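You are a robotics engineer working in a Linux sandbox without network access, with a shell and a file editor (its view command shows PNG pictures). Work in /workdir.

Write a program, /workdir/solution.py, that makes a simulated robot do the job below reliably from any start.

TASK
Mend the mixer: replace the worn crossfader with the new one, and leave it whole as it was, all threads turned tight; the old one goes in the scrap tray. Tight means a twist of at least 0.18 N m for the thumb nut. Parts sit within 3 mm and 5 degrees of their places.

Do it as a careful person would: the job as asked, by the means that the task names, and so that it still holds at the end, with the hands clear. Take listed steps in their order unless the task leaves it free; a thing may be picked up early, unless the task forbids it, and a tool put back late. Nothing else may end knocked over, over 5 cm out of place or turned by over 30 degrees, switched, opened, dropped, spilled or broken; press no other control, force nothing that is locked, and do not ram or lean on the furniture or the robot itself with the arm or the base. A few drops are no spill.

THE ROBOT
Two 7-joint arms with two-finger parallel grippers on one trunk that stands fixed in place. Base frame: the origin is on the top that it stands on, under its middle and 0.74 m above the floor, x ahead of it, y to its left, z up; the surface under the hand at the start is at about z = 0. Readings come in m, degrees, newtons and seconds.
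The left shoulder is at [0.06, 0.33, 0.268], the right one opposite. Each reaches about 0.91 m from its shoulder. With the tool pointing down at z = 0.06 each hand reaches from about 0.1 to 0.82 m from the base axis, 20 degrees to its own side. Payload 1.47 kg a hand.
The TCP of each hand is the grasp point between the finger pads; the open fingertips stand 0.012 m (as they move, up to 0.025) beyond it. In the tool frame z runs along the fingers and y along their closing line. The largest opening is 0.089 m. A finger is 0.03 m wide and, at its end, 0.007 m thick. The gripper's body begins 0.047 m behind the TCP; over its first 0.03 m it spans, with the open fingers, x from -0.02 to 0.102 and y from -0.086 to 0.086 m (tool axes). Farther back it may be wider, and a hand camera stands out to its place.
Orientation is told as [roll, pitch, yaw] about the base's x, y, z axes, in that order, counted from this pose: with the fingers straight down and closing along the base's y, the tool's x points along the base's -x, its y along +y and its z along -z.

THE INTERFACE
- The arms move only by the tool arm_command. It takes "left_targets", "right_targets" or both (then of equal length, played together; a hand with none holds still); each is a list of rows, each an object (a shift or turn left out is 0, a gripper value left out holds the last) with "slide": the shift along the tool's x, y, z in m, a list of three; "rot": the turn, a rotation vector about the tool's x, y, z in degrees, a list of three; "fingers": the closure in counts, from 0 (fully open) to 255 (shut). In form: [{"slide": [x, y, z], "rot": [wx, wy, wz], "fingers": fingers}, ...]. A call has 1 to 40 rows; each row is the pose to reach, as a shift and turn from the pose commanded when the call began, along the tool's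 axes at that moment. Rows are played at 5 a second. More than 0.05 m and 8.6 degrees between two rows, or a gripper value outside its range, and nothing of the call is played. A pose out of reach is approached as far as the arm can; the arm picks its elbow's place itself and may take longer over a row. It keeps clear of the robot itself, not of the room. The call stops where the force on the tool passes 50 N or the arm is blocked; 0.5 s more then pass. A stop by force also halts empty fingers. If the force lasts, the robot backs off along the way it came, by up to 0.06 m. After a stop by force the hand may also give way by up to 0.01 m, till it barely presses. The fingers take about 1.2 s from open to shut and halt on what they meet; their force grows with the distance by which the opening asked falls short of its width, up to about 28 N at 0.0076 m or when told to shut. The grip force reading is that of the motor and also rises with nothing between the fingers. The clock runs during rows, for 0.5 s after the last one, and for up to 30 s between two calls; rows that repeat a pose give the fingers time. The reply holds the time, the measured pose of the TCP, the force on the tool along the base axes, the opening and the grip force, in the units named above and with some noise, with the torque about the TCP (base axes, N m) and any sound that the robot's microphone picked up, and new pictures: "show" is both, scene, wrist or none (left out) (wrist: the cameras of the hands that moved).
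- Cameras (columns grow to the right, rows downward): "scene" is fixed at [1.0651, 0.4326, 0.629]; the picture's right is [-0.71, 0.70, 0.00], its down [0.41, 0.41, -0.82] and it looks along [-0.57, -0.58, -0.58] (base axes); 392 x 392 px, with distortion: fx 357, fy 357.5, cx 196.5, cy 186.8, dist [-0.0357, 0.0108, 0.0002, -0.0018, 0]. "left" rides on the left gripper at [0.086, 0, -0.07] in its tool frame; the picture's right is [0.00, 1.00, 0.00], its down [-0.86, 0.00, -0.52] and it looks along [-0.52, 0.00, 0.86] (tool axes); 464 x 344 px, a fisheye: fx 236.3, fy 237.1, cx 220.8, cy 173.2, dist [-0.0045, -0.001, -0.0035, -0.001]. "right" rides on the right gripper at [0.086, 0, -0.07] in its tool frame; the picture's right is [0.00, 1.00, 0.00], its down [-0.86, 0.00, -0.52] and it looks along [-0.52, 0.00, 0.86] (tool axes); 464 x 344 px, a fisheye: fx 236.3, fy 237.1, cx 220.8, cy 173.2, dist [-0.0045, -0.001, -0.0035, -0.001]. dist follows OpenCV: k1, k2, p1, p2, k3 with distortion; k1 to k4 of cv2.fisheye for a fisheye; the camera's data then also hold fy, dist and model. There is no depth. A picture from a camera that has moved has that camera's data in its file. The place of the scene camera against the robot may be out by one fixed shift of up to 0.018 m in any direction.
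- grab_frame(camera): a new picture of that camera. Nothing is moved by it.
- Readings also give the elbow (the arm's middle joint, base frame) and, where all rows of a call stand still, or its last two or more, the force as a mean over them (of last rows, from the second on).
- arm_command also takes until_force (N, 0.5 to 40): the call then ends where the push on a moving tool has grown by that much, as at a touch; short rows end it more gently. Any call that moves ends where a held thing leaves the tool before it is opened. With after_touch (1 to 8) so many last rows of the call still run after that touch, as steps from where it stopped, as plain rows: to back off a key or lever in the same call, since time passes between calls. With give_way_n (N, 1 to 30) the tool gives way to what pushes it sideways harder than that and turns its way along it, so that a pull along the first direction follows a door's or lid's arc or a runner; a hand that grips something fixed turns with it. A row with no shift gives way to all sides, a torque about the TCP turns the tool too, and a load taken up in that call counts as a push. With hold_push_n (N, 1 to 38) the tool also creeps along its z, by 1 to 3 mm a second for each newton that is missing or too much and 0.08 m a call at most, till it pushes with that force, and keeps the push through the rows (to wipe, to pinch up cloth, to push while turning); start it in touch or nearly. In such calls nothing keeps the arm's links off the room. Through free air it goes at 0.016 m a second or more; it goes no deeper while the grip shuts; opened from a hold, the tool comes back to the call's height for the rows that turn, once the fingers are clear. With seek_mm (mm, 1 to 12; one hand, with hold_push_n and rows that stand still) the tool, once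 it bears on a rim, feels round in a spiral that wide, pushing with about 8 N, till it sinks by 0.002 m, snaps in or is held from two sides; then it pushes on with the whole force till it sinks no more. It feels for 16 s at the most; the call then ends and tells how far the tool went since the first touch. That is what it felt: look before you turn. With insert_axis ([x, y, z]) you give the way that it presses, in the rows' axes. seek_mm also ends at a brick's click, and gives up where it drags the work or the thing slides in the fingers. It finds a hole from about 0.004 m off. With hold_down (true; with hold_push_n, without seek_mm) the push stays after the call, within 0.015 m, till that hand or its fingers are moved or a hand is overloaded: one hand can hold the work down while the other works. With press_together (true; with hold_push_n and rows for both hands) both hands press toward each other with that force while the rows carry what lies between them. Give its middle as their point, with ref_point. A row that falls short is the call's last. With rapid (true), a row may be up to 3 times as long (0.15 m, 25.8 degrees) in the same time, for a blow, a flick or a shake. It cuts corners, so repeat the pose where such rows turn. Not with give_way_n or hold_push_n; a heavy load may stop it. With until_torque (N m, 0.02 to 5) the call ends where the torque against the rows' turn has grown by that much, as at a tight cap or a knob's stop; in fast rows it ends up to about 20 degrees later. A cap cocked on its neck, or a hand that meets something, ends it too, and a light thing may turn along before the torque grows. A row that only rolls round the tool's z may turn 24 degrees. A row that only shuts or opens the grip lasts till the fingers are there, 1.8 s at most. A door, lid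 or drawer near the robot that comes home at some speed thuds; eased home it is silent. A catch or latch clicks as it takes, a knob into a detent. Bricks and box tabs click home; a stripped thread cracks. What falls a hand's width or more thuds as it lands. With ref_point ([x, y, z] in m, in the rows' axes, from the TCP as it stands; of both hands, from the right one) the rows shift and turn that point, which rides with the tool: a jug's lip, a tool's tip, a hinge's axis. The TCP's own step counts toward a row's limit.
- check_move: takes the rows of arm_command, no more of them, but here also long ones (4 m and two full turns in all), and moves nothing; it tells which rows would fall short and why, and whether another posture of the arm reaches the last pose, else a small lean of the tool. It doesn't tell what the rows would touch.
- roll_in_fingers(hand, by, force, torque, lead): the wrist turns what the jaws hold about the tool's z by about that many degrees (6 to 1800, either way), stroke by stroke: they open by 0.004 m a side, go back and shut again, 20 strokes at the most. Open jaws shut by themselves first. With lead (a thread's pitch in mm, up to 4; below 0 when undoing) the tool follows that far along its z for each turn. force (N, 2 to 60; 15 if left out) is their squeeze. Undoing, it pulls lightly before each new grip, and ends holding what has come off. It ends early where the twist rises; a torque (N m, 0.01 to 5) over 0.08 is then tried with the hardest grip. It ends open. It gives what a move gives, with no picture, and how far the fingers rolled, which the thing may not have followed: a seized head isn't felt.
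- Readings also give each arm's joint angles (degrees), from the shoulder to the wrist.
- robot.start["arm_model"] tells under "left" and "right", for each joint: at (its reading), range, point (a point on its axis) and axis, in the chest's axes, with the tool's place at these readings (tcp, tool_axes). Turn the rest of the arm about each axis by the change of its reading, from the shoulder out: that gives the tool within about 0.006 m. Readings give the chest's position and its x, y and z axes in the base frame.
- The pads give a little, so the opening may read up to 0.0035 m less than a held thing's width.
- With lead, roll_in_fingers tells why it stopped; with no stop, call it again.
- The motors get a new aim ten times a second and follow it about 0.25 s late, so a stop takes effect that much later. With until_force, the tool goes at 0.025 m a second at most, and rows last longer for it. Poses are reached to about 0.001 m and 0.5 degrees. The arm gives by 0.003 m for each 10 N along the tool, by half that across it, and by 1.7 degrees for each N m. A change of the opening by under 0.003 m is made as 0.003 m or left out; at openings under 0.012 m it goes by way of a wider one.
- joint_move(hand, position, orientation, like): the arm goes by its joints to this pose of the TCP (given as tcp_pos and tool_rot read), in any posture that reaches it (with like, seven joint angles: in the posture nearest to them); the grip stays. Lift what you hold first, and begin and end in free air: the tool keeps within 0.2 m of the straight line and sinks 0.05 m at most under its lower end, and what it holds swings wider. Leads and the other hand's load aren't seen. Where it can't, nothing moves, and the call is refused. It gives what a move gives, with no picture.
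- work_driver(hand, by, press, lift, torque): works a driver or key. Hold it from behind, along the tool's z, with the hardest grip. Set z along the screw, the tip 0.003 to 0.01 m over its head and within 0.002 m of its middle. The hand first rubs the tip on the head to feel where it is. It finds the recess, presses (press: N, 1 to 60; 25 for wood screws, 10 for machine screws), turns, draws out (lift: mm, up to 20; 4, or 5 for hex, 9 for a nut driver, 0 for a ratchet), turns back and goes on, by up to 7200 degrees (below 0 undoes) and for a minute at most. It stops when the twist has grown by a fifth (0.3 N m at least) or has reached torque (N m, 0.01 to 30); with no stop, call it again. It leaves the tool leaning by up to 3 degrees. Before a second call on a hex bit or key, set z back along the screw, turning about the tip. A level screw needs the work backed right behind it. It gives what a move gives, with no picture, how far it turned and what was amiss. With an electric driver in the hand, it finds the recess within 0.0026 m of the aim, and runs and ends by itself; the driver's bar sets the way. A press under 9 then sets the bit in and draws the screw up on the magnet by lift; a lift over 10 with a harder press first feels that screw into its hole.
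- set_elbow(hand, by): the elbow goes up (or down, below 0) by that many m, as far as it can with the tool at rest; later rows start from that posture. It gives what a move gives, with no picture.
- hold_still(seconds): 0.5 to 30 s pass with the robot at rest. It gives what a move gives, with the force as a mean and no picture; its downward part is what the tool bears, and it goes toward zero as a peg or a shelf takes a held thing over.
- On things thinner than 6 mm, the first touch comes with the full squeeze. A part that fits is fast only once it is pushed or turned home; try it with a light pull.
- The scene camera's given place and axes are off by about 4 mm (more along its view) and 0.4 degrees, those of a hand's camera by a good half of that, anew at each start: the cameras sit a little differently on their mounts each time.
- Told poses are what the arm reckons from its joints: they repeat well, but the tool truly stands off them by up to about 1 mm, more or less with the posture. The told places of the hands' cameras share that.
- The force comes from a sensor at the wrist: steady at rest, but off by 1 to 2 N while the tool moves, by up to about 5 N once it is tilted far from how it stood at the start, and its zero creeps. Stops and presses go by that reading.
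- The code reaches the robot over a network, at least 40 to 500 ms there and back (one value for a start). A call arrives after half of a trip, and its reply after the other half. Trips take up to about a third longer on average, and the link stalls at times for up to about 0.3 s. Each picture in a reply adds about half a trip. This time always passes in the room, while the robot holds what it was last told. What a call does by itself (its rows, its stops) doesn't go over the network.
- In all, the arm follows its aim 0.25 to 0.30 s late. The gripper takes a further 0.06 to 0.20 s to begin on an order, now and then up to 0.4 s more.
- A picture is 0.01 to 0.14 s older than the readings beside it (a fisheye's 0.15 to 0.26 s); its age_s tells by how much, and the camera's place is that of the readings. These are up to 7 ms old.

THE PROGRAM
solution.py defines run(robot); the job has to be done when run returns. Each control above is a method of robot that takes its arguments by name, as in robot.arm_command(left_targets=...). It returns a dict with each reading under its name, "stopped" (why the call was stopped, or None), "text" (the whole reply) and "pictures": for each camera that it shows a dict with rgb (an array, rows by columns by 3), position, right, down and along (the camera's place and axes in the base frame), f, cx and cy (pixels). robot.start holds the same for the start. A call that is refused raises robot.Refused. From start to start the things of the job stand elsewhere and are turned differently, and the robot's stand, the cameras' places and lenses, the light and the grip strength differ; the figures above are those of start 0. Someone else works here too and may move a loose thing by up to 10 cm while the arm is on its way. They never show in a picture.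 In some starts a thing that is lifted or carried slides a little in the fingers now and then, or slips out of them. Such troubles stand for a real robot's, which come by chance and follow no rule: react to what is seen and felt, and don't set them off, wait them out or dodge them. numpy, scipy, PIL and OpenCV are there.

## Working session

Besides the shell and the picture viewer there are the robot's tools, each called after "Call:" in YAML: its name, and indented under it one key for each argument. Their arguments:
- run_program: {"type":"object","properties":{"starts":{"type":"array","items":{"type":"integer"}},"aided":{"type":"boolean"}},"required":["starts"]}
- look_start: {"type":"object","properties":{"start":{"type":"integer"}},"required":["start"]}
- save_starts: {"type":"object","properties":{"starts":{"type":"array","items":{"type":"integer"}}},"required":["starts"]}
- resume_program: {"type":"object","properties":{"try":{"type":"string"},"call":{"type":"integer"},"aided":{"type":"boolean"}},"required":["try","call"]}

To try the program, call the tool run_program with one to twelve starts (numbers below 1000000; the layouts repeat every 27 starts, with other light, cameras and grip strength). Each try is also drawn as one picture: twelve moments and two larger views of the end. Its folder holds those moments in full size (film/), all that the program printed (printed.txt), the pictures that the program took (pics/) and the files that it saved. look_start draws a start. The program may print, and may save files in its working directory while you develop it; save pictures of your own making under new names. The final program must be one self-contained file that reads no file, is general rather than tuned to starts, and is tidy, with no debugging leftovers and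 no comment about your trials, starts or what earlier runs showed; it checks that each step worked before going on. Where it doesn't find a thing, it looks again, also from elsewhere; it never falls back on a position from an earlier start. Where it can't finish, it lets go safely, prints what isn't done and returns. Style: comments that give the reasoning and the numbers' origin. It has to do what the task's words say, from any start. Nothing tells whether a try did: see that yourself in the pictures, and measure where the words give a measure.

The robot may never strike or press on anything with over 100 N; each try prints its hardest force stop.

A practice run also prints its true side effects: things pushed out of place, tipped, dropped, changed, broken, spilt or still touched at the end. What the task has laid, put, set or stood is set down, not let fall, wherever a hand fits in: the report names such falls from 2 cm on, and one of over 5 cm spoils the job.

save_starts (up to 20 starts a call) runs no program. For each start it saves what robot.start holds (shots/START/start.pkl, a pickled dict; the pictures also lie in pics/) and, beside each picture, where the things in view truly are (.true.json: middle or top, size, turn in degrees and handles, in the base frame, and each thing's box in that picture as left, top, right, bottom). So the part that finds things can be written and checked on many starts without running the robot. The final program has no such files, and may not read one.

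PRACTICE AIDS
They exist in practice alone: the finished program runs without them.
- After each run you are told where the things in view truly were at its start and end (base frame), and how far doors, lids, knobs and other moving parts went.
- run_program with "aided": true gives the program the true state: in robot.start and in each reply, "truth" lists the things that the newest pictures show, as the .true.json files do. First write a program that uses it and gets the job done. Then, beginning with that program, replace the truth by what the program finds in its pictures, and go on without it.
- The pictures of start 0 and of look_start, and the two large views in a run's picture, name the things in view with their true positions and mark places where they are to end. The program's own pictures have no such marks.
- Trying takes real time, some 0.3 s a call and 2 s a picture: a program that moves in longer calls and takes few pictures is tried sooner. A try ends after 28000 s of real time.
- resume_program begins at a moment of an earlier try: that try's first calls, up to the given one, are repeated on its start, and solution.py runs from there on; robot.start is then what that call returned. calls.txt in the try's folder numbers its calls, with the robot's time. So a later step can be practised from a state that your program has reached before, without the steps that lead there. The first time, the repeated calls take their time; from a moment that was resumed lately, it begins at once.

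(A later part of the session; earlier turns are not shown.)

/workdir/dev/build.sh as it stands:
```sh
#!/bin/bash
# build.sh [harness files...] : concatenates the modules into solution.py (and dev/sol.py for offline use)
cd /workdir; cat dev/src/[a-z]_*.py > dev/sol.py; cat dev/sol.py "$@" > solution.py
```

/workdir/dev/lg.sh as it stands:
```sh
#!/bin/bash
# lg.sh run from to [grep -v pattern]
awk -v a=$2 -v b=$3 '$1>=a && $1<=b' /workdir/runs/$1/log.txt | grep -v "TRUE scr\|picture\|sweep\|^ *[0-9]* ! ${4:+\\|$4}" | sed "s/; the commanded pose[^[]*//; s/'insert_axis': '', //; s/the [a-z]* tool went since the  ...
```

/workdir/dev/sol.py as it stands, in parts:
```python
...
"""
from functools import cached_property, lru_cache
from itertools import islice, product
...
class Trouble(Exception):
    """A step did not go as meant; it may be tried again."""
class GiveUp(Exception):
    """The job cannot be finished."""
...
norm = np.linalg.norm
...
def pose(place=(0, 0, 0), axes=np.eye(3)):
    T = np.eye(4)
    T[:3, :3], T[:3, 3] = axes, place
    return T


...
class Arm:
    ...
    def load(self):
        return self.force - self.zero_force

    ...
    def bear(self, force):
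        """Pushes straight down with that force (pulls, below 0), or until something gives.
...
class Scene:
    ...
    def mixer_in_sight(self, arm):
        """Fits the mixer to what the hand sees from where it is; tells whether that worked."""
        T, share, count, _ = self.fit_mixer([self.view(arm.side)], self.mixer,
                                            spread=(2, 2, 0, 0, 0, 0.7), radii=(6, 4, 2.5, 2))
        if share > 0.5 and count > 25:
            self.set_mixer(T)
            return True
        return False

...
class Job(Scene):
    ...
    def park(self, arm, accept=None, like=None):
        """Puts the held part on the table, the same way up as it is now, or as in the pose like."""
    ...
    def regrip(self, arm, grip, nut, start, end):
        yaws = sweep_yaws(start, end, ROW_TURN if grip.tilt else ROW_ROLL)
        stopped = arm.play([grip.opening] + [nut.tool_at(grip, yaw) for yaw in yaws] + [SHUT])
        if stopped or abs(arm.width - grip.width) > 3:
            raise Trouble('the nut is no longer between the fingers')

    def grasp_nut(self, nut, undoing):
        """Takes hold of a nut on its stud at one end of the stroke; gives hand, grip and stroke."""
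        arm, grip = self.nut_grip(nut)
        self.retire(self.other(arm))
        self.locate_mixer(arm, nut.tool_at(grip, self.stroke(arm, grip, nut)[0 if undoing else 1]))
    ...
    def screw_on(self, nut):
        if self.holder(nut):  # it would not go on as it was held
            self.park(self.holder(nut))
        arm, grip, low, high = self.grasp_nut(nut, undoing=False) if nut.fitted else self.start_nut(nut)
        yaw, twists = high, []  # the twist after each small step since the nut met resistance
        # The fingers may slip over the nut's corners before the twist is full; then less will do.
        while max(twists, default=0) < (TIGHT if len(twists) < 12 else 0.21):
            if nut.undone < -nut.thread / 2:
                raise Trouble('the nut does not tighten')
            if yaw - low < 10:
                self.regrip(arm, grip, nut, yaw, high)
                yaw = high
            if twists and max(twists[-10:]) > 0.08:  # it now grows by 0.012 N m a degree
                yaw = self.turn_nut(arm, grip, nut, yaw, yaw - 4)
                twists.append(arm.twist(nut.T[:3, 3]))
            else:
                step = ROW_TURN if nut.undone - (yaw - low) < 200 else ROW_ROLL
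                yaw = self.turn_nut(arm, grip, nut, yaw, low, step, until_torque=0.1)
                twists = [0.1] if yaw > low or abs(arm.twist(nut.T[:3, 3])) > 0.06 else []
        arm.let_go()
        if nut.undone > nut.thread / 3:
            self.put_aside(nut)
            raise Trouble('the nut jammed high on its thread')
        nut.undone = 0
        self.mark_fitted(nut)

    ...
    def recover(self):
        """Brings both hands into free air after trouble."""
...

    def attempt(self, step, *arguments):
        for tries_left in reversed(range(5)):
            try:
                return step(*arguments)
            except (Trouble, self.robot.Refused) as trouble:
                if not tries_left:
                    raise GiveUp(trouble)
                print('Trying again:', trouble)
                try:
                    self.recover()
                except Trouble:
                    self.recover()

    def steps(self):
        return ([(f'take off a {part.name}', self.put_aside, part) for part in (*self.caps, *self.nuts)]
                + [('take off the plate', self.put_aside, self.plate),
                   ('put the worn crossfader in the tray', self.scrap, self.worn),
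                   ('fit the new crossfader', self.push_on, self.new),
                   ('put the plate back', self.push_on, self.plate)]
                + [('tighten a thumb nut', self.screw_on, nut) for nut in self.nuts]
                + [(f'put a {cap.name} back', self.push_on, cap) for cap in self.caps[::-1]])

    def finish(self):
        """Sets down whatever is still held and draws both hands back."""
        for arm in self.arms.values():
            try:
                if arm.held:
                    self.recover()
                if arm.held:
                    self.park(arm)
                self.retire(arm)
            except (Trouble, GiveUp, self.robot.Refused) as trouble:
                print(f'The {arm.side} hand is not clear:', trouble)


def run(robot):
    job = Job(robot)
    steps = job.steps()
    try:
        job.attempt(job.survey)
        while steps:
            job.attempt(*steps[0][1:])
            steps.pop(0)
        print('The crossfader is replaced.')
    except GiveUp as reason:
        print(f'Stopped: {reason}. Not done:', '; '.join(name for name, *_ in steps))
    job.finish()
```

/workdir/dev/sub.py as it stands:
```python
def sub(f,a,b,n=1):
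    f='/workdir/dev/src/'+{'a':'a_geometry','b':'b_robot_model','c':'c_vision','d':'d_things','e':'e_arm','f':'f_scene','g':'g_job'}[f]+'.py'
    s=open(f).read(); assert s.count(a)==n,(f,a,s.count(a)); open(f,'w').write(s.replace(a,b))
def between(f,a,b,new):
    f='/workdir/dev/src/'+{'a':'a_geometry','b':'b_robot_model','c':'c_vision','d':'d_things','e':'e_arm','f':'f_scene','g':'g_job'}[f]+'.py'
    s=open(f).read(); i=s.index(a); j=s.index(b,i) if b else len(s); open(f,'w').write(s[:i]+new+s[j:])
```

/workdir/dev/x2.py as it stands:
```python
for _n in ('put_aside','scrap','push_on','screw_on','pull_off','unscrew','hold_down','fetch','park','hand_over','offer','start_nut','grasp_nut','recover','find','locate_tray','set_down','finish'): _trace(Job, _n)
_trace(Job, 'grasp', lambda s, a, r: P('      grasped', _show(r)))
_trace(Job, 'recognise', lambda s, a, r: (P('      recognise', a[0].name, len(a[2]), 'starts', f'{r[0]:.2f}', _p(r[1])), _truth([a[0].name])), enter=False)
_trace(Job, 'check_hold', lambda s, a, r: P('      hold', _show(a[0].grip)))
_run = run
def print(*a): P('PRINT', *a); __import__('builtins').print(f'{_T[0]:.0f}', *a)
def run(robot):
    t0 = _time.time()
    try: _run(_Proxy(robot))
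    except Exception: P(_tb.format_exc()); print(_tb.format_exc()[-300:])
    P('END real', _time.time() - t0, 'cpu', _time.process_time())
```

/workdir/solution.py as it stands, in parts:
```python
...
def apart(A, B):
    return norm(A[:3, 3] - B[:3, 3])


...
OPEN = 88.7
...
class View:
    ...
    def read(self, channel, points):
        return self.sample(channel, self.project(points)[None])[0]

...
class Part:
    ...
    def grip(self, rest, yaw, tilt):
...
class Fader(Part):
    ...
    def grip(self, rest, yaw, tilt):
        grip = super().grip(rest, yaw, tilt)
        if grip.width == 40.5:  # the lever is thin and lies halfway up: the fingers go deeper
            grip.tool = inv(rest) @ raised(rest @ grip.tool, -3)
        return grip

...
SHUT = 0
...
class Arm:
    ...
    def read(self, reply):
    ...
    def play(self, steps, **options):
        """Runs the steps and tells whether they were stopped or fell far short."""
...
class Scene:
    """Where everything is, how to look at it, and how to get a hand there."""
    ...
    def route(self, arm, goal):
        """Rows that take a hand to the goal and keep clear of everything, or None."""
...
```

```bash
cd /workdir; cat v/nuts.py; python3 v/nuts.py 020_start52 020_start47 020_start30 020_start37 020_start51 020_start45 020_start60 020_start63 020_start67 | sed 's/ w2[0-9.]*//g; s/\[//g; s/\]/,/g' | awk '{s=$0; print $1, substr(s, length(s)-250)}'
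```

```text
import sys,re
for d in sys.argv[1:]:
    on=False; out=[]
    for l in open(f'/workdir/runs/{d}/log.txt'):
        if '> screw_on' in l or '> push_on' in l or 'END' in l:
            if out: print(d,' '.join(out[:2]),f'..{len(out)}..',' '.join(out[-int(__import__("os").environ.get("N",11)):-2]))
            on='screw_on' in l; out=[]; go=False
        m=re.search(r'#\d+ [lr] (\d+)r \(\S+ \S+ (\S+)\) \(\S+ \S+ (\S+)\) F\(\S+ \S+ (\S+)\) Tz (\S+) w(\S+)',l)
        if on and m:
            if "'until_force': 3.5" in l: go=True
            if go: out.append(f"[{m[1]}r z{m[2]} y{m[3]} T{m[5]} w{m[6]}{' SEEK' if 'seek' in l else ''}{' !' if 'torque grew' in l else ''}]")
020_start52 3, 13r z106.0 y-27 T0.00, ..24.. 13r z102.8 y-27 T-0.01, 15r z102.5 y-117 T-0.03, 13r z101.9 y-28 T-0.01, 15r z102.2 y-117 T-0.01, 34r z101.7 y-27 T0.03, 15r z102.2 y-118 T-0.03, 34r z102.0 y-126 T-0.18 !, 2r z102.0 y-129 T0.13, 2r z102.0 y-134 T0.25,
020_start52 -28 T0.00, 22r z111.3 y163 T0.05, ..31.. 24r z107.8 y-27 T0.04, 22r z107.3 y162 T0.01, 24r z107.8 y-27 T0.03, 22r z107.5 y162 T0.06, 24r z107.3 y-27 T0.03, 22r z107.1 y163 T0.04, 24r z107.8 y-27 T0.04, 22r z107.4 y-148 T-0.06 !, 2r z107.4 y-151 T0.29,
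020_start47 8.9 y-72 T-0.01, 13r z106.5 y18 T0.02, ..26.. 13r z105.5 y17 T0.01, 15r z104.9 y-72 T0.01, 34r z104.2 y18 T0.03, 15r z104.6 y-72 T0.01, 34r z104.6 y-91 T-0.11 !, 2r z104.4 y-94 T0.11, 2r z104.4 y-98 T0.18, 2r z104.4 y-102 T0.22, 2r z104.3 y-106 T0.25,
020_start47 -122 T-0.01, 18r z110.3 y98 T0.04, ..39.. 20r z106.0 y-122 T0.00, 18r z105.5 y98 T0.06, 20r z105.7 y-122 T-0.03, 18r z105.3 y98 T0.06, 20r z105.7 y-122 T-0.02, 18r z105.4 y173 T-0.08 !, 2r z105.4 y170 T0.22, 2r z105.4 y166 T0.24, 2r z105.4 y162 T0.29,
020_start30 8 T-0.02, 5r z106.7 y-18 T-0.05 SEEK, ..27.. 13r z101.6 y72 T-0.05, 15r z102.2 y-18 T0.00, 34r z101.5 y72 T-0.07, 15r z101.6 y-18 T-0.02, 34r z101.0 y-26 T-0.14 !, 2r z101.0 y-29 T0.11, 2r z100.9 y-33 T0.12, 2r z100.9 y-37 T0.23, 2r z101.0 y-41 T0.28,
020_start30 07.8 y-67 T0.01, 13r z107.4 y22 T0.03, ..26.. 13r z103.2 y22 T-0.01, 15r z103.7 y-67 T0.02, 34r z103.2 y22 T0.03, 15r z103.0 y-67 T-0.03, 34r z103.0 y-81 T-0.14 !, 2r z103.0 y-84 T0.23, 2r z103.1 y-88 T0.26, 2r z103.1 y-92 T0.24, 2r z103.2 y-96 T0.30,
020_start37 107.0 y-37 T-0.02, 13r z106.0 y53 T0.02, ..24.. 13r z103.1 y53 T0.03, 15r z103.1 y-36 T0.02, 13r z102.5 y53 T0.03, 15r z102.9 y-36 T0.00, 34r z102.3 y54 T-0.12 !, 15r z101.1 y-36 T0.09, 2r z101.1 y-40 T0.12, 2r z101.2 y-44 T0.26, 2r z101.2 y-48 T0.30,
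020_start37 -97 T0.02, 16r z110.3 y143 T0.05, ..214.. 2r z108.9 y-117 T0.13, 2r z108.9 y-121 T0.11, 2r z108.7 y-125 T0.10, 2r z108.7 y-129 T0.13, 2r z109.0 y-133 T0.12, 2r z109.0 y-137 T0.09, 11r z108.7 y-174 T-0.08 !, 2r z108.2 y-178 T0.21, 2r z108.2 y178 T0.28,
020_start51 9.7 y-74 T0.00, 5r z107.6 y-74 T0.01 SEEK, ..27.. 13r z102.6 y16 T-0.02, 15r z103.1 y-74 T0.02, 34r z102.3 y16 T0.10, 15r z102.1 y-74 T-0.04, 2r z102.0 y-78 T0.11, 2r z102.0 y-82 T0.19, 2r z102.0 y-85 T0.22, 2r z101.9 y-89 T0.23, 2r z101.9 y-93 T0.28,
020_start51 y-134 T0.06, 5r z111.1 y-134 T0.04 SEEK, ..71.. 2r z106.7 y117 T0.23, 2r z106.4 y113 T0.21, 2r z106.4 y109 T0.13, 2r z106.3 y105 T0.10, 18r z106.3 y-133 T0.01, 2r z106.4 y-137 T0.16, 2r z106.4 y-141 T0.17, 2r z106.2 y-144 T0.31, 2r z106.2 y-148 T0.36,
020_start45 .3 y-70 T0.00, 13r z105.8 y20 T0.02, ..26.. 13r z104.0 y19 T0.02, 15r z104.4 y-70 T0.00, 34r z103.9 y20 T-0.04, 15r z103.5 y-70 T0.01, 34r z103.4 y-93 T-0.08 !, 2r z103.4 y-96 T0.16, 2r z103.4 y-100 T0.20, 2r z103.4 y-104 T0.21, 2r z103.4 y-108 T0.30,
020_start45 .2 y-50 T-0.01, 13r z106.4 y40 T0.00, ..24.. 13r z102.8 y40 T-0.01, 15r z104.0 y-50 T0.00, 13r z103.1 y40 T-0.06, 15r z102.5 y-50 T0.00, 34r z101.9 y40 T0.02, 15r z102.0 y-51 T0.01, 34r z101.5 y-56 T-0.09 !, 2r z101.5 y-60 T0.23, 2r z101.5 y-64 T0.32,
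020_start60 .6 y-75 T-0.02, 13r z106.7 y15 T0.00, ..29.. 15r z102.9 y-75 T0.02, 34r z102.8 y-86 T-0.11 !, 2r z101.9 y-90 T0.04, 2r z101.8 y-94 T0.10, 2r z101.8 y-98 T0.14, 2r z101.8 y-101 T0.17, 2r z101.7 y-106 T0.21, 2r z101.7 y-109 T0.25, 2r z101.6 y-114 T0.28,
020_start60 07.4 y-65 T-0.03, 13r z106.4 y25 T0.01, ..25.. 15r z103.4 y-65 T0.00, 13r z102.3 y25 T0.00, 15r z103.0 y-65 T0.00, 34r z102.2 y26 T-0.13 !, 15r z102.4 y-64 T-0.05, 2r z102.4 y-68 T0.19, 2r z102.2 y-72 T0.19, 2r z102.2 y-76 T0.23, 2r z102.2 y-80 T0.30,
020_start63 142 T0.02, 16r z109.8 y97 T0.04, ..47.. 18r z105.9 y-143 T0.05, 16r z105.6 y97 T0.03, 18r z105.9 y-143 T0.09, 16r z105.8 y-152 T-0.05 !, 2r z105.7 y-156 T0.22, 2r z105.7 y-159 T0.23, 2r z105.7 y-163 T0.23, 2r z105.7 y-167 T0.24, 2r z105.5 y-171 T0.39,
020_start63 1.3 y-53 T0.01, 5r z107.4 y-53 T0.03 SEEK, ..26.. 15r z103.0 y-53 T0.04, 13r z102.3 y37 T-0.01, 15r z102.5 y-53 T0.04, 34r z101.6 y37 T0.09, 15r z102.7 y-53 T0.07, 2r z102.6 y-56 T0.11, 2r z102.6 y-60 T0.23, 2r z102.6 y-64 T0.25, 2r z102.6 y-68 T0.30,
020_start67 0 y-71 T0.02, 5r z109.0 y-73 T0.03 SEEK, ..33.. 15r z105.1 y-70 T0.01, 34r z104.8 y20 T0.03, 15r z104.4 y-71 T0.04, 34r z104.4 y-76 T-0.09 !, 2r z104.4 y-79 T0.06, 2r z104.3 y-83 T0.18, 2r z104.3 y-87 T0.25, 2r z104.3 y-91 T0.23, 2r z104.2 y-95 T0.33,
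020_start67 7.2 y-61 T0.02, 13r z106.8 y28 T0.03, ..23.. 15r z103.8 y-61 T0.03, 13r z103.4 y29 T0.04, 15r z103.2 y-61 T0.04, 13r z102.9 y29 T-0.01, 15r z103.1 y-61 T0.04, 34r z102.7 y29 T0.07, 15r z102.4 y-61 T0.08, 34r z102.4 y-66 T-0.02 !, 2r z102.4 y-69 T0.34,
```

```bash
cd /workdir; grep -n "screw_on\|start_nut" runs/020_start37/log.txt; t=$(grep "screw_on" runs/020_start37/log.txt | tail -1 | awk '{print $1}'); W=150 dev/lg.sh 020_start37 $((t+25)) $((t+460)) | awk 'NR<45 || NR%8==0' | head -80
```

```text
483: 792 > screw_on thumb nut
484: 792 > start_nut thumb nut
537: 900 > screw_on thumb nut
538: 900 > start_nut thumb nut
 925 #364 r 2r (732.0 -38.7 110.4) (-0 16 144) F(1.7 2.5 -9.5) Tz 0.05 w24.8 j7 66 
 932 #365 r 18r (736.8 -49.6 112.2) (0 16 -96) F(0.4 -0.2 -0.8) Tz 0.02 w24.8 j7 -62 
 937 #366 r 16r (732.3 -38.4 112.1) (-0 16 143) F(-0.7 -0.8 -0.1) Tz 0.07 w24.8 j7 66 {'until_torque': 0.1} 
 942 #367 r 18r (736.8 -49.5 112.7) (0 16 -97) F(-0.3 -0.7 -0.5) Tz 0.02 w24.8 j7 -62 
 944 #368 r 2r (736.4 -49.5 112.7) (0 16 -101) F(-1.2 -0.5 1.6) Tz 0.04 w24.8 j7 -58 
 945 #369 r 2r (735.9 -49.4 112.5) (0 16 -105) F(-1.1 -0.4 1.8) Tz 0.04 w24.8 j7 -54 
 946 #370 r 2r (735.4 -49.2 112.5) (0 17 -109) F(-0.8 0.0 2.1) Tz 0.05 w24.8 j7 -50 
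 947 #371 r 2r (735.2 -48.8 112.6) (0 16 -113) F(0.1 -0.4 -0.2) Tz 0.03 w24.8 j7 -46 
 948 #372 r 2r (734.7 -48.6 112.5) (-0 16 -117) F(-0.6 0.1 -0.6) Tz 0.01 w24.8 j7 -42 
 949 #373 r 2r (734.3 -48.6 112.6) (-0 16 -121) F(-0.7 0.0 -0.7) Tz 0.04 w24.8 j7 -37 
 950 #374 r 2r (733.9 -48.3 112.6) (0 16 -125) F(-0.7 -0.3 -0.9) Tz 0.04 w24.8 j7 -33 
 952 #375 r 2r (733.4 -48.3 112.5) (-0 16 -129) F(-0.2 0.1 -0.5) Tz 0.04 w24.8 j7 -29 
 953 #376 r 2r (733.1 -48.0 112.5) (-0 16 -132) F(-0.9 -0.1 -0.6) Tz 0.04 w24.8 j7 -25 
 954 #377 r 2r (732.8 -47.2 112.6) (-0 16 -137) F(-0.8 -0.3 -1.2) Tz 0.04 w24.8 j7 -20 
 957 #378 r 11r (732.3 -38.7 112.6) (-0 16 143) F(-1.4 -0.5 -0.2) Tz 0.07 w24.8 j7 66 {'until_torque': 0.1} 
 963 #379 r 18r (736.8 -49.9 111.8) (0 16 -96) F(1.4 -0.4 -1.4) Tz 0.02 w24.8 j7 -62 
 964 #380 r 2r (736.4 -49.8 111.8) (0 16 -101) F(-0.1 -0.2 -1.0) Tz 0.02 w24.8 j7 -58 
 965 #381 r 2r (735.9 -49.6 111.4) (0 16 -104) F(-0.5 -0.4 -0.5) Tz 0.02 w24.8 j7 -54 
 966 #382 r 2r (735.4 -49.4 111.4) (0 16 -109) F(-3.4 -1.9 -0.1) Tz 0.07 w24.8 j7 -50 
 967 #383 r 2r (735.0 -49.1 111.7) (0 16 -113) F(-1.1 -0.4 -1.0) Tz 0.03 w24.8 j7 -46 
 968 #384 r 2r (734.6 -48.9 111.7) (-0 16 -117) F(-4.5 -1.8 -0.2) Tz 0.04 w24.8 j7 -42 
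 970 #385 r 2r (734.2 -48.6 111.5) (-0 16 -120) F(-3.1 -1.7 -1.0) Tz 0.06 w24.8 j7 -38 
 971 #386 r 2r (733.8 -48.4 111.4) (-0 16 -124) F(-2.3 -1.3 -1.1) Tz 0.04 w24.8 j7 -33 
 972 #387 r 2r (733.4 -48.3 111.5) (-0 16 -129) F(-2.9 -1.3 -1.0) Tz 0.04 w24.8 j7 -29 
 973 #388 r 2r (733.0 -47.9 111.5) (-0 16 -133) F(-3.2 -0.7 -0.6) Tz 0.04 w24.8 j7 -24 
 974 #389 r 2r (732.6 -47.5 111.6) (-0 16 -137) F(-3.1 -0.8 -0.8) Tz 0.04 w24.8 j7 -20 
 977 #390 r 11r (732.1 -38.4 111.5) (-0 16 143) F(-1.1 1.4 -0.2) Tz 0.07 w24.8 j7 65 {'until_torque': 0.1} 
 983 #391 r 18r (737.1 -49.5 111.4) (0 16 -97) F(-2.4 -0.9 -0.6) Tz 0.03 w24.8 j7 -62 
 984 #392 r 2r (736.7 -49.4 111.4) (-0 16 -101) F(-2.1 1.1 0.1) Tz 0.03 w24.8 j7 -58 
 985 #393 r 2r (736.1 -49.4 111.3) (-0 16 -105) F(-2.3 0.9 -0.5) Tz 0.03 w24.8 j7 -54 
 986 #394 r 2r (735.6 -49.3 111.2) (-0 16 -109) F(-2.1 1.4 -1.0) Tz 0.04 w24.8 j7 -50 
 988 #395 r 2r (735.2 -49.1 111.2) (-0 16 -113) F(-2.1 1.5 -0.7) Tz 0.04 w24.8 j7 -46 
 989 #396 r 2r (734.8 -48.8 111.2) (-0 16 -117) F(-2.5 1.6 -0.9) Tz 0.06 w24.8 j7 -42 
 990 #397 r 2r (734.2 -48.6 111.2) (-0 16 -121) F(-5.6 -0.2 -1.2) Tz 0.06 w24.8 j7 -38 
 991 #398 r 2r (733.9 -48.3 111.2) (-0 16 -125) F(-4.6 0.0 -0.7) Tz 0.06 w24.8 j7 -33 
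 992 #399 r 2r (733.5 -47.9 111.1) (-0 16 -129) F(-4.7 0.1 -1.2) Tz 0.04 w24.8 j7 -29 
 993 #400 r 2r (733.2 -47.6 111.1) (-0 16 -133) F(-5.1 -0.1 -0.1) Tz 0.07 w24.8 j7 -25 
 994 #401 r 2r (733.0 -47.6 111.2) (-0 16 -137) F(-4.4 -0.1 -0.8) Tz 0.06 w24.8 j7 -20 
 997 #402 r 11r (732.5 -38.8 110.9) (-0 15 143) F(-4.9 -0.3 -0.3) Tz 0.06 w24.8 j7 65 {'until_torque': 0.1} 
1003 #403 r 18r (736.9 -50.5 111.4) (-0 16 -97) F(-3.2 -0.5 0.3) Tz 0.02 w24.8 j7 -63 
1004 #404 r 2r (736.5 -50.3 111.5) (-0 16 -101) F(-3.9 -2.4 0.5) Tz 0.05 w24.8 j7 -58 
1005 #405 r 2r (736.0 -50.2 111.5) (-0 16 -105) F(-3.0 -1.7 0.2) Tz 0.05 w24.8 j7 -54 
1006 #406 r 2r (735.3 -49.9 111.5) (-0 16 -108) F(-4.6 -2.1 0.2) Tz 0.04 w24.8 j7 -51 
1008 #407 r 2r (734.8 -49.7 111.4) (-0 16 -113) F(-3.9 -0.9 0.1) Tz 0.06 w24.8 j7 -46 
1012 #411 r 2r (733.0 -48.7 111.3) (-1 16 -129) F(-4.5 -1.3 0.5) Tz 0.04 w24.8 j7 -30 
1028 #419 r 2r (735.0 -49.6 111.2) (-0 16 -113) F(-3.4 -0.9 0.9) Tz 0.07 w24.8 j7 -46 
1044 #427 r 18r (736.9 -50.8 111.3) (-0 16 -97) F(-4.2 -1.5 0.1) Tz 0.03 w24.8 j7 -63 
1053 #435 r 2r (733.1 -49.3 111.2) (-1 16 -129) F(-6.9 -1.5 1.3) Tz 0.07 w24.8 j7 -30 
1068 #443 r 2r (735.3 -49.8 111.1) (-1 16 -112) F(-5.5 -0.4 -0.2) Tz 0.05 w24.8 j7 -47 
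1084 #451 r 18r (737.0 -50.5 110.0) (-0 16 -97) F(-5.0 -1.0 -0.4) Tz 0.04 w24.8 j7 -62 
1093 #459 r 2r (733.1 -49.0 109.8) (-1 16 -129) F(-6.0 -1.5 0.3) Tz 0.08 w24.8 j7 -30 
1109 #467 r 2r (734.7 -50.9 110.7) (-1 16 -113) F(-7.1 -1.5 1.5) Tz 0.09 w24.8 j7 -47 
1125 #475 r 18r (737.5 -50.6 110.4) (-1 16 -97) F(-5.8 -1.0 0.3) Tz 0.04 w24.8 j7 -63 
1134 #483 r 2r (733.5 -48.7 110.4) (-1 16 -129) F(-7.8 -1.4 0.1) Tz 0.06 w24.8 j7 -30 
1150 #491 r 2r (735.2 -50.7 110.3) (-1 16 -113) F(-8.5 -1.0 1.3) Tz 0.10 w24.8 j7 -47 
1166 #499 r 18r (737.3 -51.4 110.5) (-1 16 -97) F(-7.7 -1.3 1.0) Tz 0.06 w24.8 j7 -63 
1175 #507 r 2r (733.2 -49.4 110.2) (-1 16 -129) F(-12.6 -1.8 2.0) Tz 0.08 w24.8 j7 -30 
1190 #515 r 2r (735.1 -50.8 110.4) (-1 16 -113) F(-8.7 -0.5 1.2) Tz 0.09 w24.8 j7 -47 
1207 #523 r 18r (737.4 -51.6 109.1) (-1 16 -97) F(-9.2 -0.8 0.6) Tz 0.07 w24.8 j7 -63 
1216 #531 r 2r (733.4 -49.6 109.2) (-1 16 -129) F(-11.2 -1.9 1.7) Tz 0.09 w24.8 j7 -30 
1231 #539 r 2r (735.0 -51.1 108.8) (-1 16 -113) F(-11.2 -0.9 1.5) Tz 0.10 w24.8 j7 -47 
1247 #547 r 18r (737.6 -52.4 108.9) (-1 16 -97) F(-9.7 -1.5 0.7) Tz 0.09 w24.8 j7 -63 
1256 #555 r 2r (733.2 -50.3 108.9) (-2 16 -129) F(-14.6 -2.4 2.4) Tz 0.12 w24.8 j7 -30 
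1272 #563 r 2r (735.2 -51.4 108.8) (-1 16 -113) F(-12.0 -0.8 1.8) Tz 0.11 w24.8 j7 -47 
1282 #571 r 2r (730.9 -43.0 108.2) (0 16 -178) F(-1.7 -1.7 2.2) Tz 0.21 w24.8 j7 25 
1291 view 36 right
1298 #580 r 1r (551.0 -590.0 28.4) (0 0 162) F(-0.3 0.1 -0.4) Tz -0.01 w22.0 j7 -18 
1308 #584 r 6r (675.5 -104.1 187.5) (0 -0 163) F(-0.3 0.1 -1.2) Tz -0.02 w22.0 j7 36 
1318 #591 r 1r (665.3 -52.1 106.4) (-0 0 163) F(-0.5 0.3 -0.3) Tz -0.01 w36.4 j7 40 
1324 TRUE channel fader cap (510 -550 9) 74.0 0
1331 > offer right (-46.0 -26.0 86.5) yaw -0.0
1343 #605 r 2r (639.7 -140.3 106.7) (-0 -0 163) F(-5.2 -1.2 7.9) Tz 0.00 w22.0 j7 32 
1351 #613 r 2r (638.7 -140.7 105.2) (-1 1 163) F(3.2 1.4 19.4) Tz -0.13 w22.0 j7 32 
1359 #621 r 1r (639.3 -140.4 105.1) (-0 -0 163) F(0.3 0.5 -0.1) Tz -0.01 w22.0 j7 32 
```

```bash
cd /workdir; cat > v/e1.py <<'EOF'
import sys; sys.path.insert(0,'dev')
from sub import *
sub('f',"if share > 0.5 and count > 25:","if (share > 0.5 and count > 25) or (share > 0.35 and count > 55):  # glare hides some edges")
sub('g',"""            raise Trouble('the nut is no longer between the fingers')
""","""            raise Trouble('the nut is no longer between the fingers')
        if norm(arm.load[:2]) > 6:  # the hand gives way to the stud, or it would drag the mixer
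            before = arm.aim
            arm.bear(0)
            nut.T = pose((arm.aim - before)[:3, 3]) @ nut.T
""")
sub('g',"max(twists[-10:]) > 0.08","max(twists[-5:]) > 0.08")
between('g',"    def finish(self):",None,'''    def finish(self):
        """Sets down whatever is still held and draws both hands back."""
        for arm in sorted(self.arms.values(), key=lambda arm: not arm.held):
            try:
                if arm.held:
                    self.attempt(lambda: arm.held and self.park(arm))
                self.attempt(self.retire, arm)
            except GiveUp as reason:
                print(f'The {arm.side} hand is not clear: {reason}.')


def run(robot):
    job = Job(robot)
    steps = job.steps()
    try:
        job.attempt(job.survey)
        while steps:
            job.attempt(*steps[0][1:])
            steps.pop(0)
        print('The crossfader is replaced.')
    except GiveUp as reason:
        print(f'Stopped: {reason}. Not done:', '; '.join(name for name, *_ in steps))
    finally:
        job.finish()
''')
between('g',"    def attempt(self","    def steps(",'''    def attempt(self, step, *arguments):
        """Does a step, up to five times. However it fails, the hands are freed first."""
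        for tries_left in reversed(range(5)):
            try:
                return step(*arguments)
            except (Trouble, GiveUp, self.robot.Refused) as trouble:
                for _ in range(2):
                    with suppress(Trouble, self.robot.Refused):
                        self.recover()
                        break
                if isinstance(trouble, GiveUp) or not tries_left:
                    raise GiveUp(trouble) from None
                print('Trying again:', trouble)

''')
sub('a',"from functools import","from contextlib import suppress\nfrom functools import")
EOF
python3 v/e1.py; dev/build.sh dev/harness.py dev/x2.py; W=200 dev/lg.sh 020_start62 380 440; tail -12 runs/020_start62/log.txt; ls runs/020_start62; grep -n "" runs/020_start62/calls.txt | tail -12 | cut -c1-150
```

```text
 380 #156 l 13r (623.7 249.5 107.3) (0 0 -54) F(-1.7 3.3 0.2) Tz -0.02 w24.9 j7 119 
 380 #157 l 2r (623.6 249.5 107.4) (0 0 -54) F(3.6 3.4 -8.0) Tz -0.01 w24.9 j7 119 
 386 #158 l 15r (624.2 248.9 107.3) (0 -0 36) F(-1.3 2.1 -0.5) Tz -0.02 w24.9 j7 -132 
 389 #159 l 13r (623.9 248.9 107.7) (0 -0 -54) F(0.1 0.6 -0.5) Tz -0.01 w24.9 j7 119 
 390 #160 l 2r (624.2 248.4 111.9) (0 -0 -54) F(0.0 0.9 -1.2) Tz -0.01 w24.9 j7 119 
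 392 #161 l 4r (623.7 248.7 122.4) (0 -0 -54) F(-0.4 0.6 -1.1) Tz -0.01 w24.9 j7 120 {'until_force': 6} 
 393 #162 l 2r (623.9 248.8 140.0) (0 -0 -54) F(0.2 0.5 -1.2) Tz -0.01 w24.9 j7 120 
 393 > park left
 393 > set_down left (660.0 510.0 7.5) yaw -53.8
 395 #163 l 15r (640.8 371.5 139.6) (0 -0 -54) F(-0.3 0.2 -0.4) Tz -0.01 w0.0 j7 107 row 5: the held thing left the tool[('heard', 'thud')]
 395 PRINT Trying again: the thumb nut slipped from the fingers
 395 > recover
 397 #164 l 1r (640.9 371.1 139.8) (0 -0 -54) F(-0.1 0.8 -0.3) Tz -0.01 w38.9 j7 108 
 398 #165 l 3r (640.6 371.1 170.3) (0 -0 -54) F(-0.1 0.6 -1.0) Tz -0.01 w38.9 j7 109 
 398 > put_aside thumb nut
 398 > fetch thumb nut
 398 > find thumb nut left (640.8 371.5 28.2) yaw 6.1 up (0.00 0.00 -1.00)
 403 #166 l 19r (616.6 368.7 75.2) (0 0 -174) F(0.1 0.4 -0.2) Tz -0.01 w38.9 j7 -6 
 403 view 19 left
 403 Traceback (most recent call last):
 403 PRINT find
 403 END real 634.1349427700043 cpu 28.467679324
                                           ~~~~~~~~~^~~~~~~~~~~~~~
TypeError: can't multiply sequence by non-int of type 'numpy.bool'

 403 PRINT  find
    if search(last, 21):
       ~~~~~~^^^^^^^^^^
  File "solution.py", line 1217, in search
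    score, T = self.recognise(part, views, [part.T] * part.settled)
                                           ~~~~~~~~~^~~~~~~~~~~~~~
TypeError: can't multiply sequence by non-int of type 'numpy.bool'

 403 END real 634.1349427700043 cpu 28.467679324
calls.txt
film
film.png
log.txt
pics
printed.txt
solution.py
views.pkl
156:156 379.5 s arm_command
157:157 380.5 s arm_command
158:158 386.0 s arm_command
159:159 389.2 s arm_command
160:160 390.3 s arm_command
161:161 391.7 s arm_command
162:162 392.8 s arm_command
163:163 395.3 s arm_command
164:164 396.9 s arm_command
165:165 398.2 s arm_command
166:166 403.1 s arm_command
167:167 403.1 s grab_frame
```

```bash
cd /workdir; cat dev/x2.py | head; cat > dev/x4.py <<'EOF'


# ---- fault injection: lets the held part fall somewhere along a carry
_travel0 = Scene.travel
_DROPS = {'n': 0, 'rng': None}
def _travel(self, arm, goal, opening=None):
    if _DROPS['rng'] is None:
        _DROPS['rng'] = np.random.default_rng(int(abs(self.robot.start['left_tcp_pos'][0]) * 1e4))
    rng = _DROPS['rng']
    if arm.held and _DROPS['n'] < 3 and apart(arm.aim, goal) > 60 and rng.random() < (0.06 if arm.held is self.plate else 0.2):
        path = self.route(arm, goal)
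        if path:
            _DROPS['n'] += 1
            arm.play(path[:rng.integers(1, len(path))])
            print('INJECT drop', arm.held.name, arm.held.T[:3, 3].round())
            arm.play([min(arm.grip.width + 12, OPEN)]); arm.play([arm.aim] * 2); arm.play([SHUT])
    return _travel0(self, arm, goal, opening)
Scene.travel = _travel
EOF
dev/build.sh dev/harness.py dev/x2.py dev/x4.py; python3 -c "import ast;ast.parse(open('solution.py').read())"
```

```text
for _n in ('put_aside','scrap','push_on','screw_on','pull_off','unscrew','hold_down','fetch','park','hand_over','offer','start_nut','grasp_nut','recover','find','locate_tray','set_down','finish'): _trace(Job, _n)
_trace(Job, 'grasp', lambda s, a, r: P('      grasped', _show(r)))
_trace(Job, 'recognise', lambda s, a, r: (P('      recognise', a[0].name, len(a[2]), 'starts', f'{r[0]:.2f}', _p(r[1])), _truth([a[0].name])), enter=False)
_trace(Job, 'check_hold', lambda s, a, r: P('      hold', _show(a[0].grip)))
_run = run
def print(*a): P('PRINT', *a); __import__('builtins').print(f'{_T[0]:.0f}', *a)
def run(robot):
    t0 = _time.time()
    try: _run(_Proxy(robot))
    except Exception: P(_tb.format_exc()); print(_tb.format_exc()[-300:])
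```

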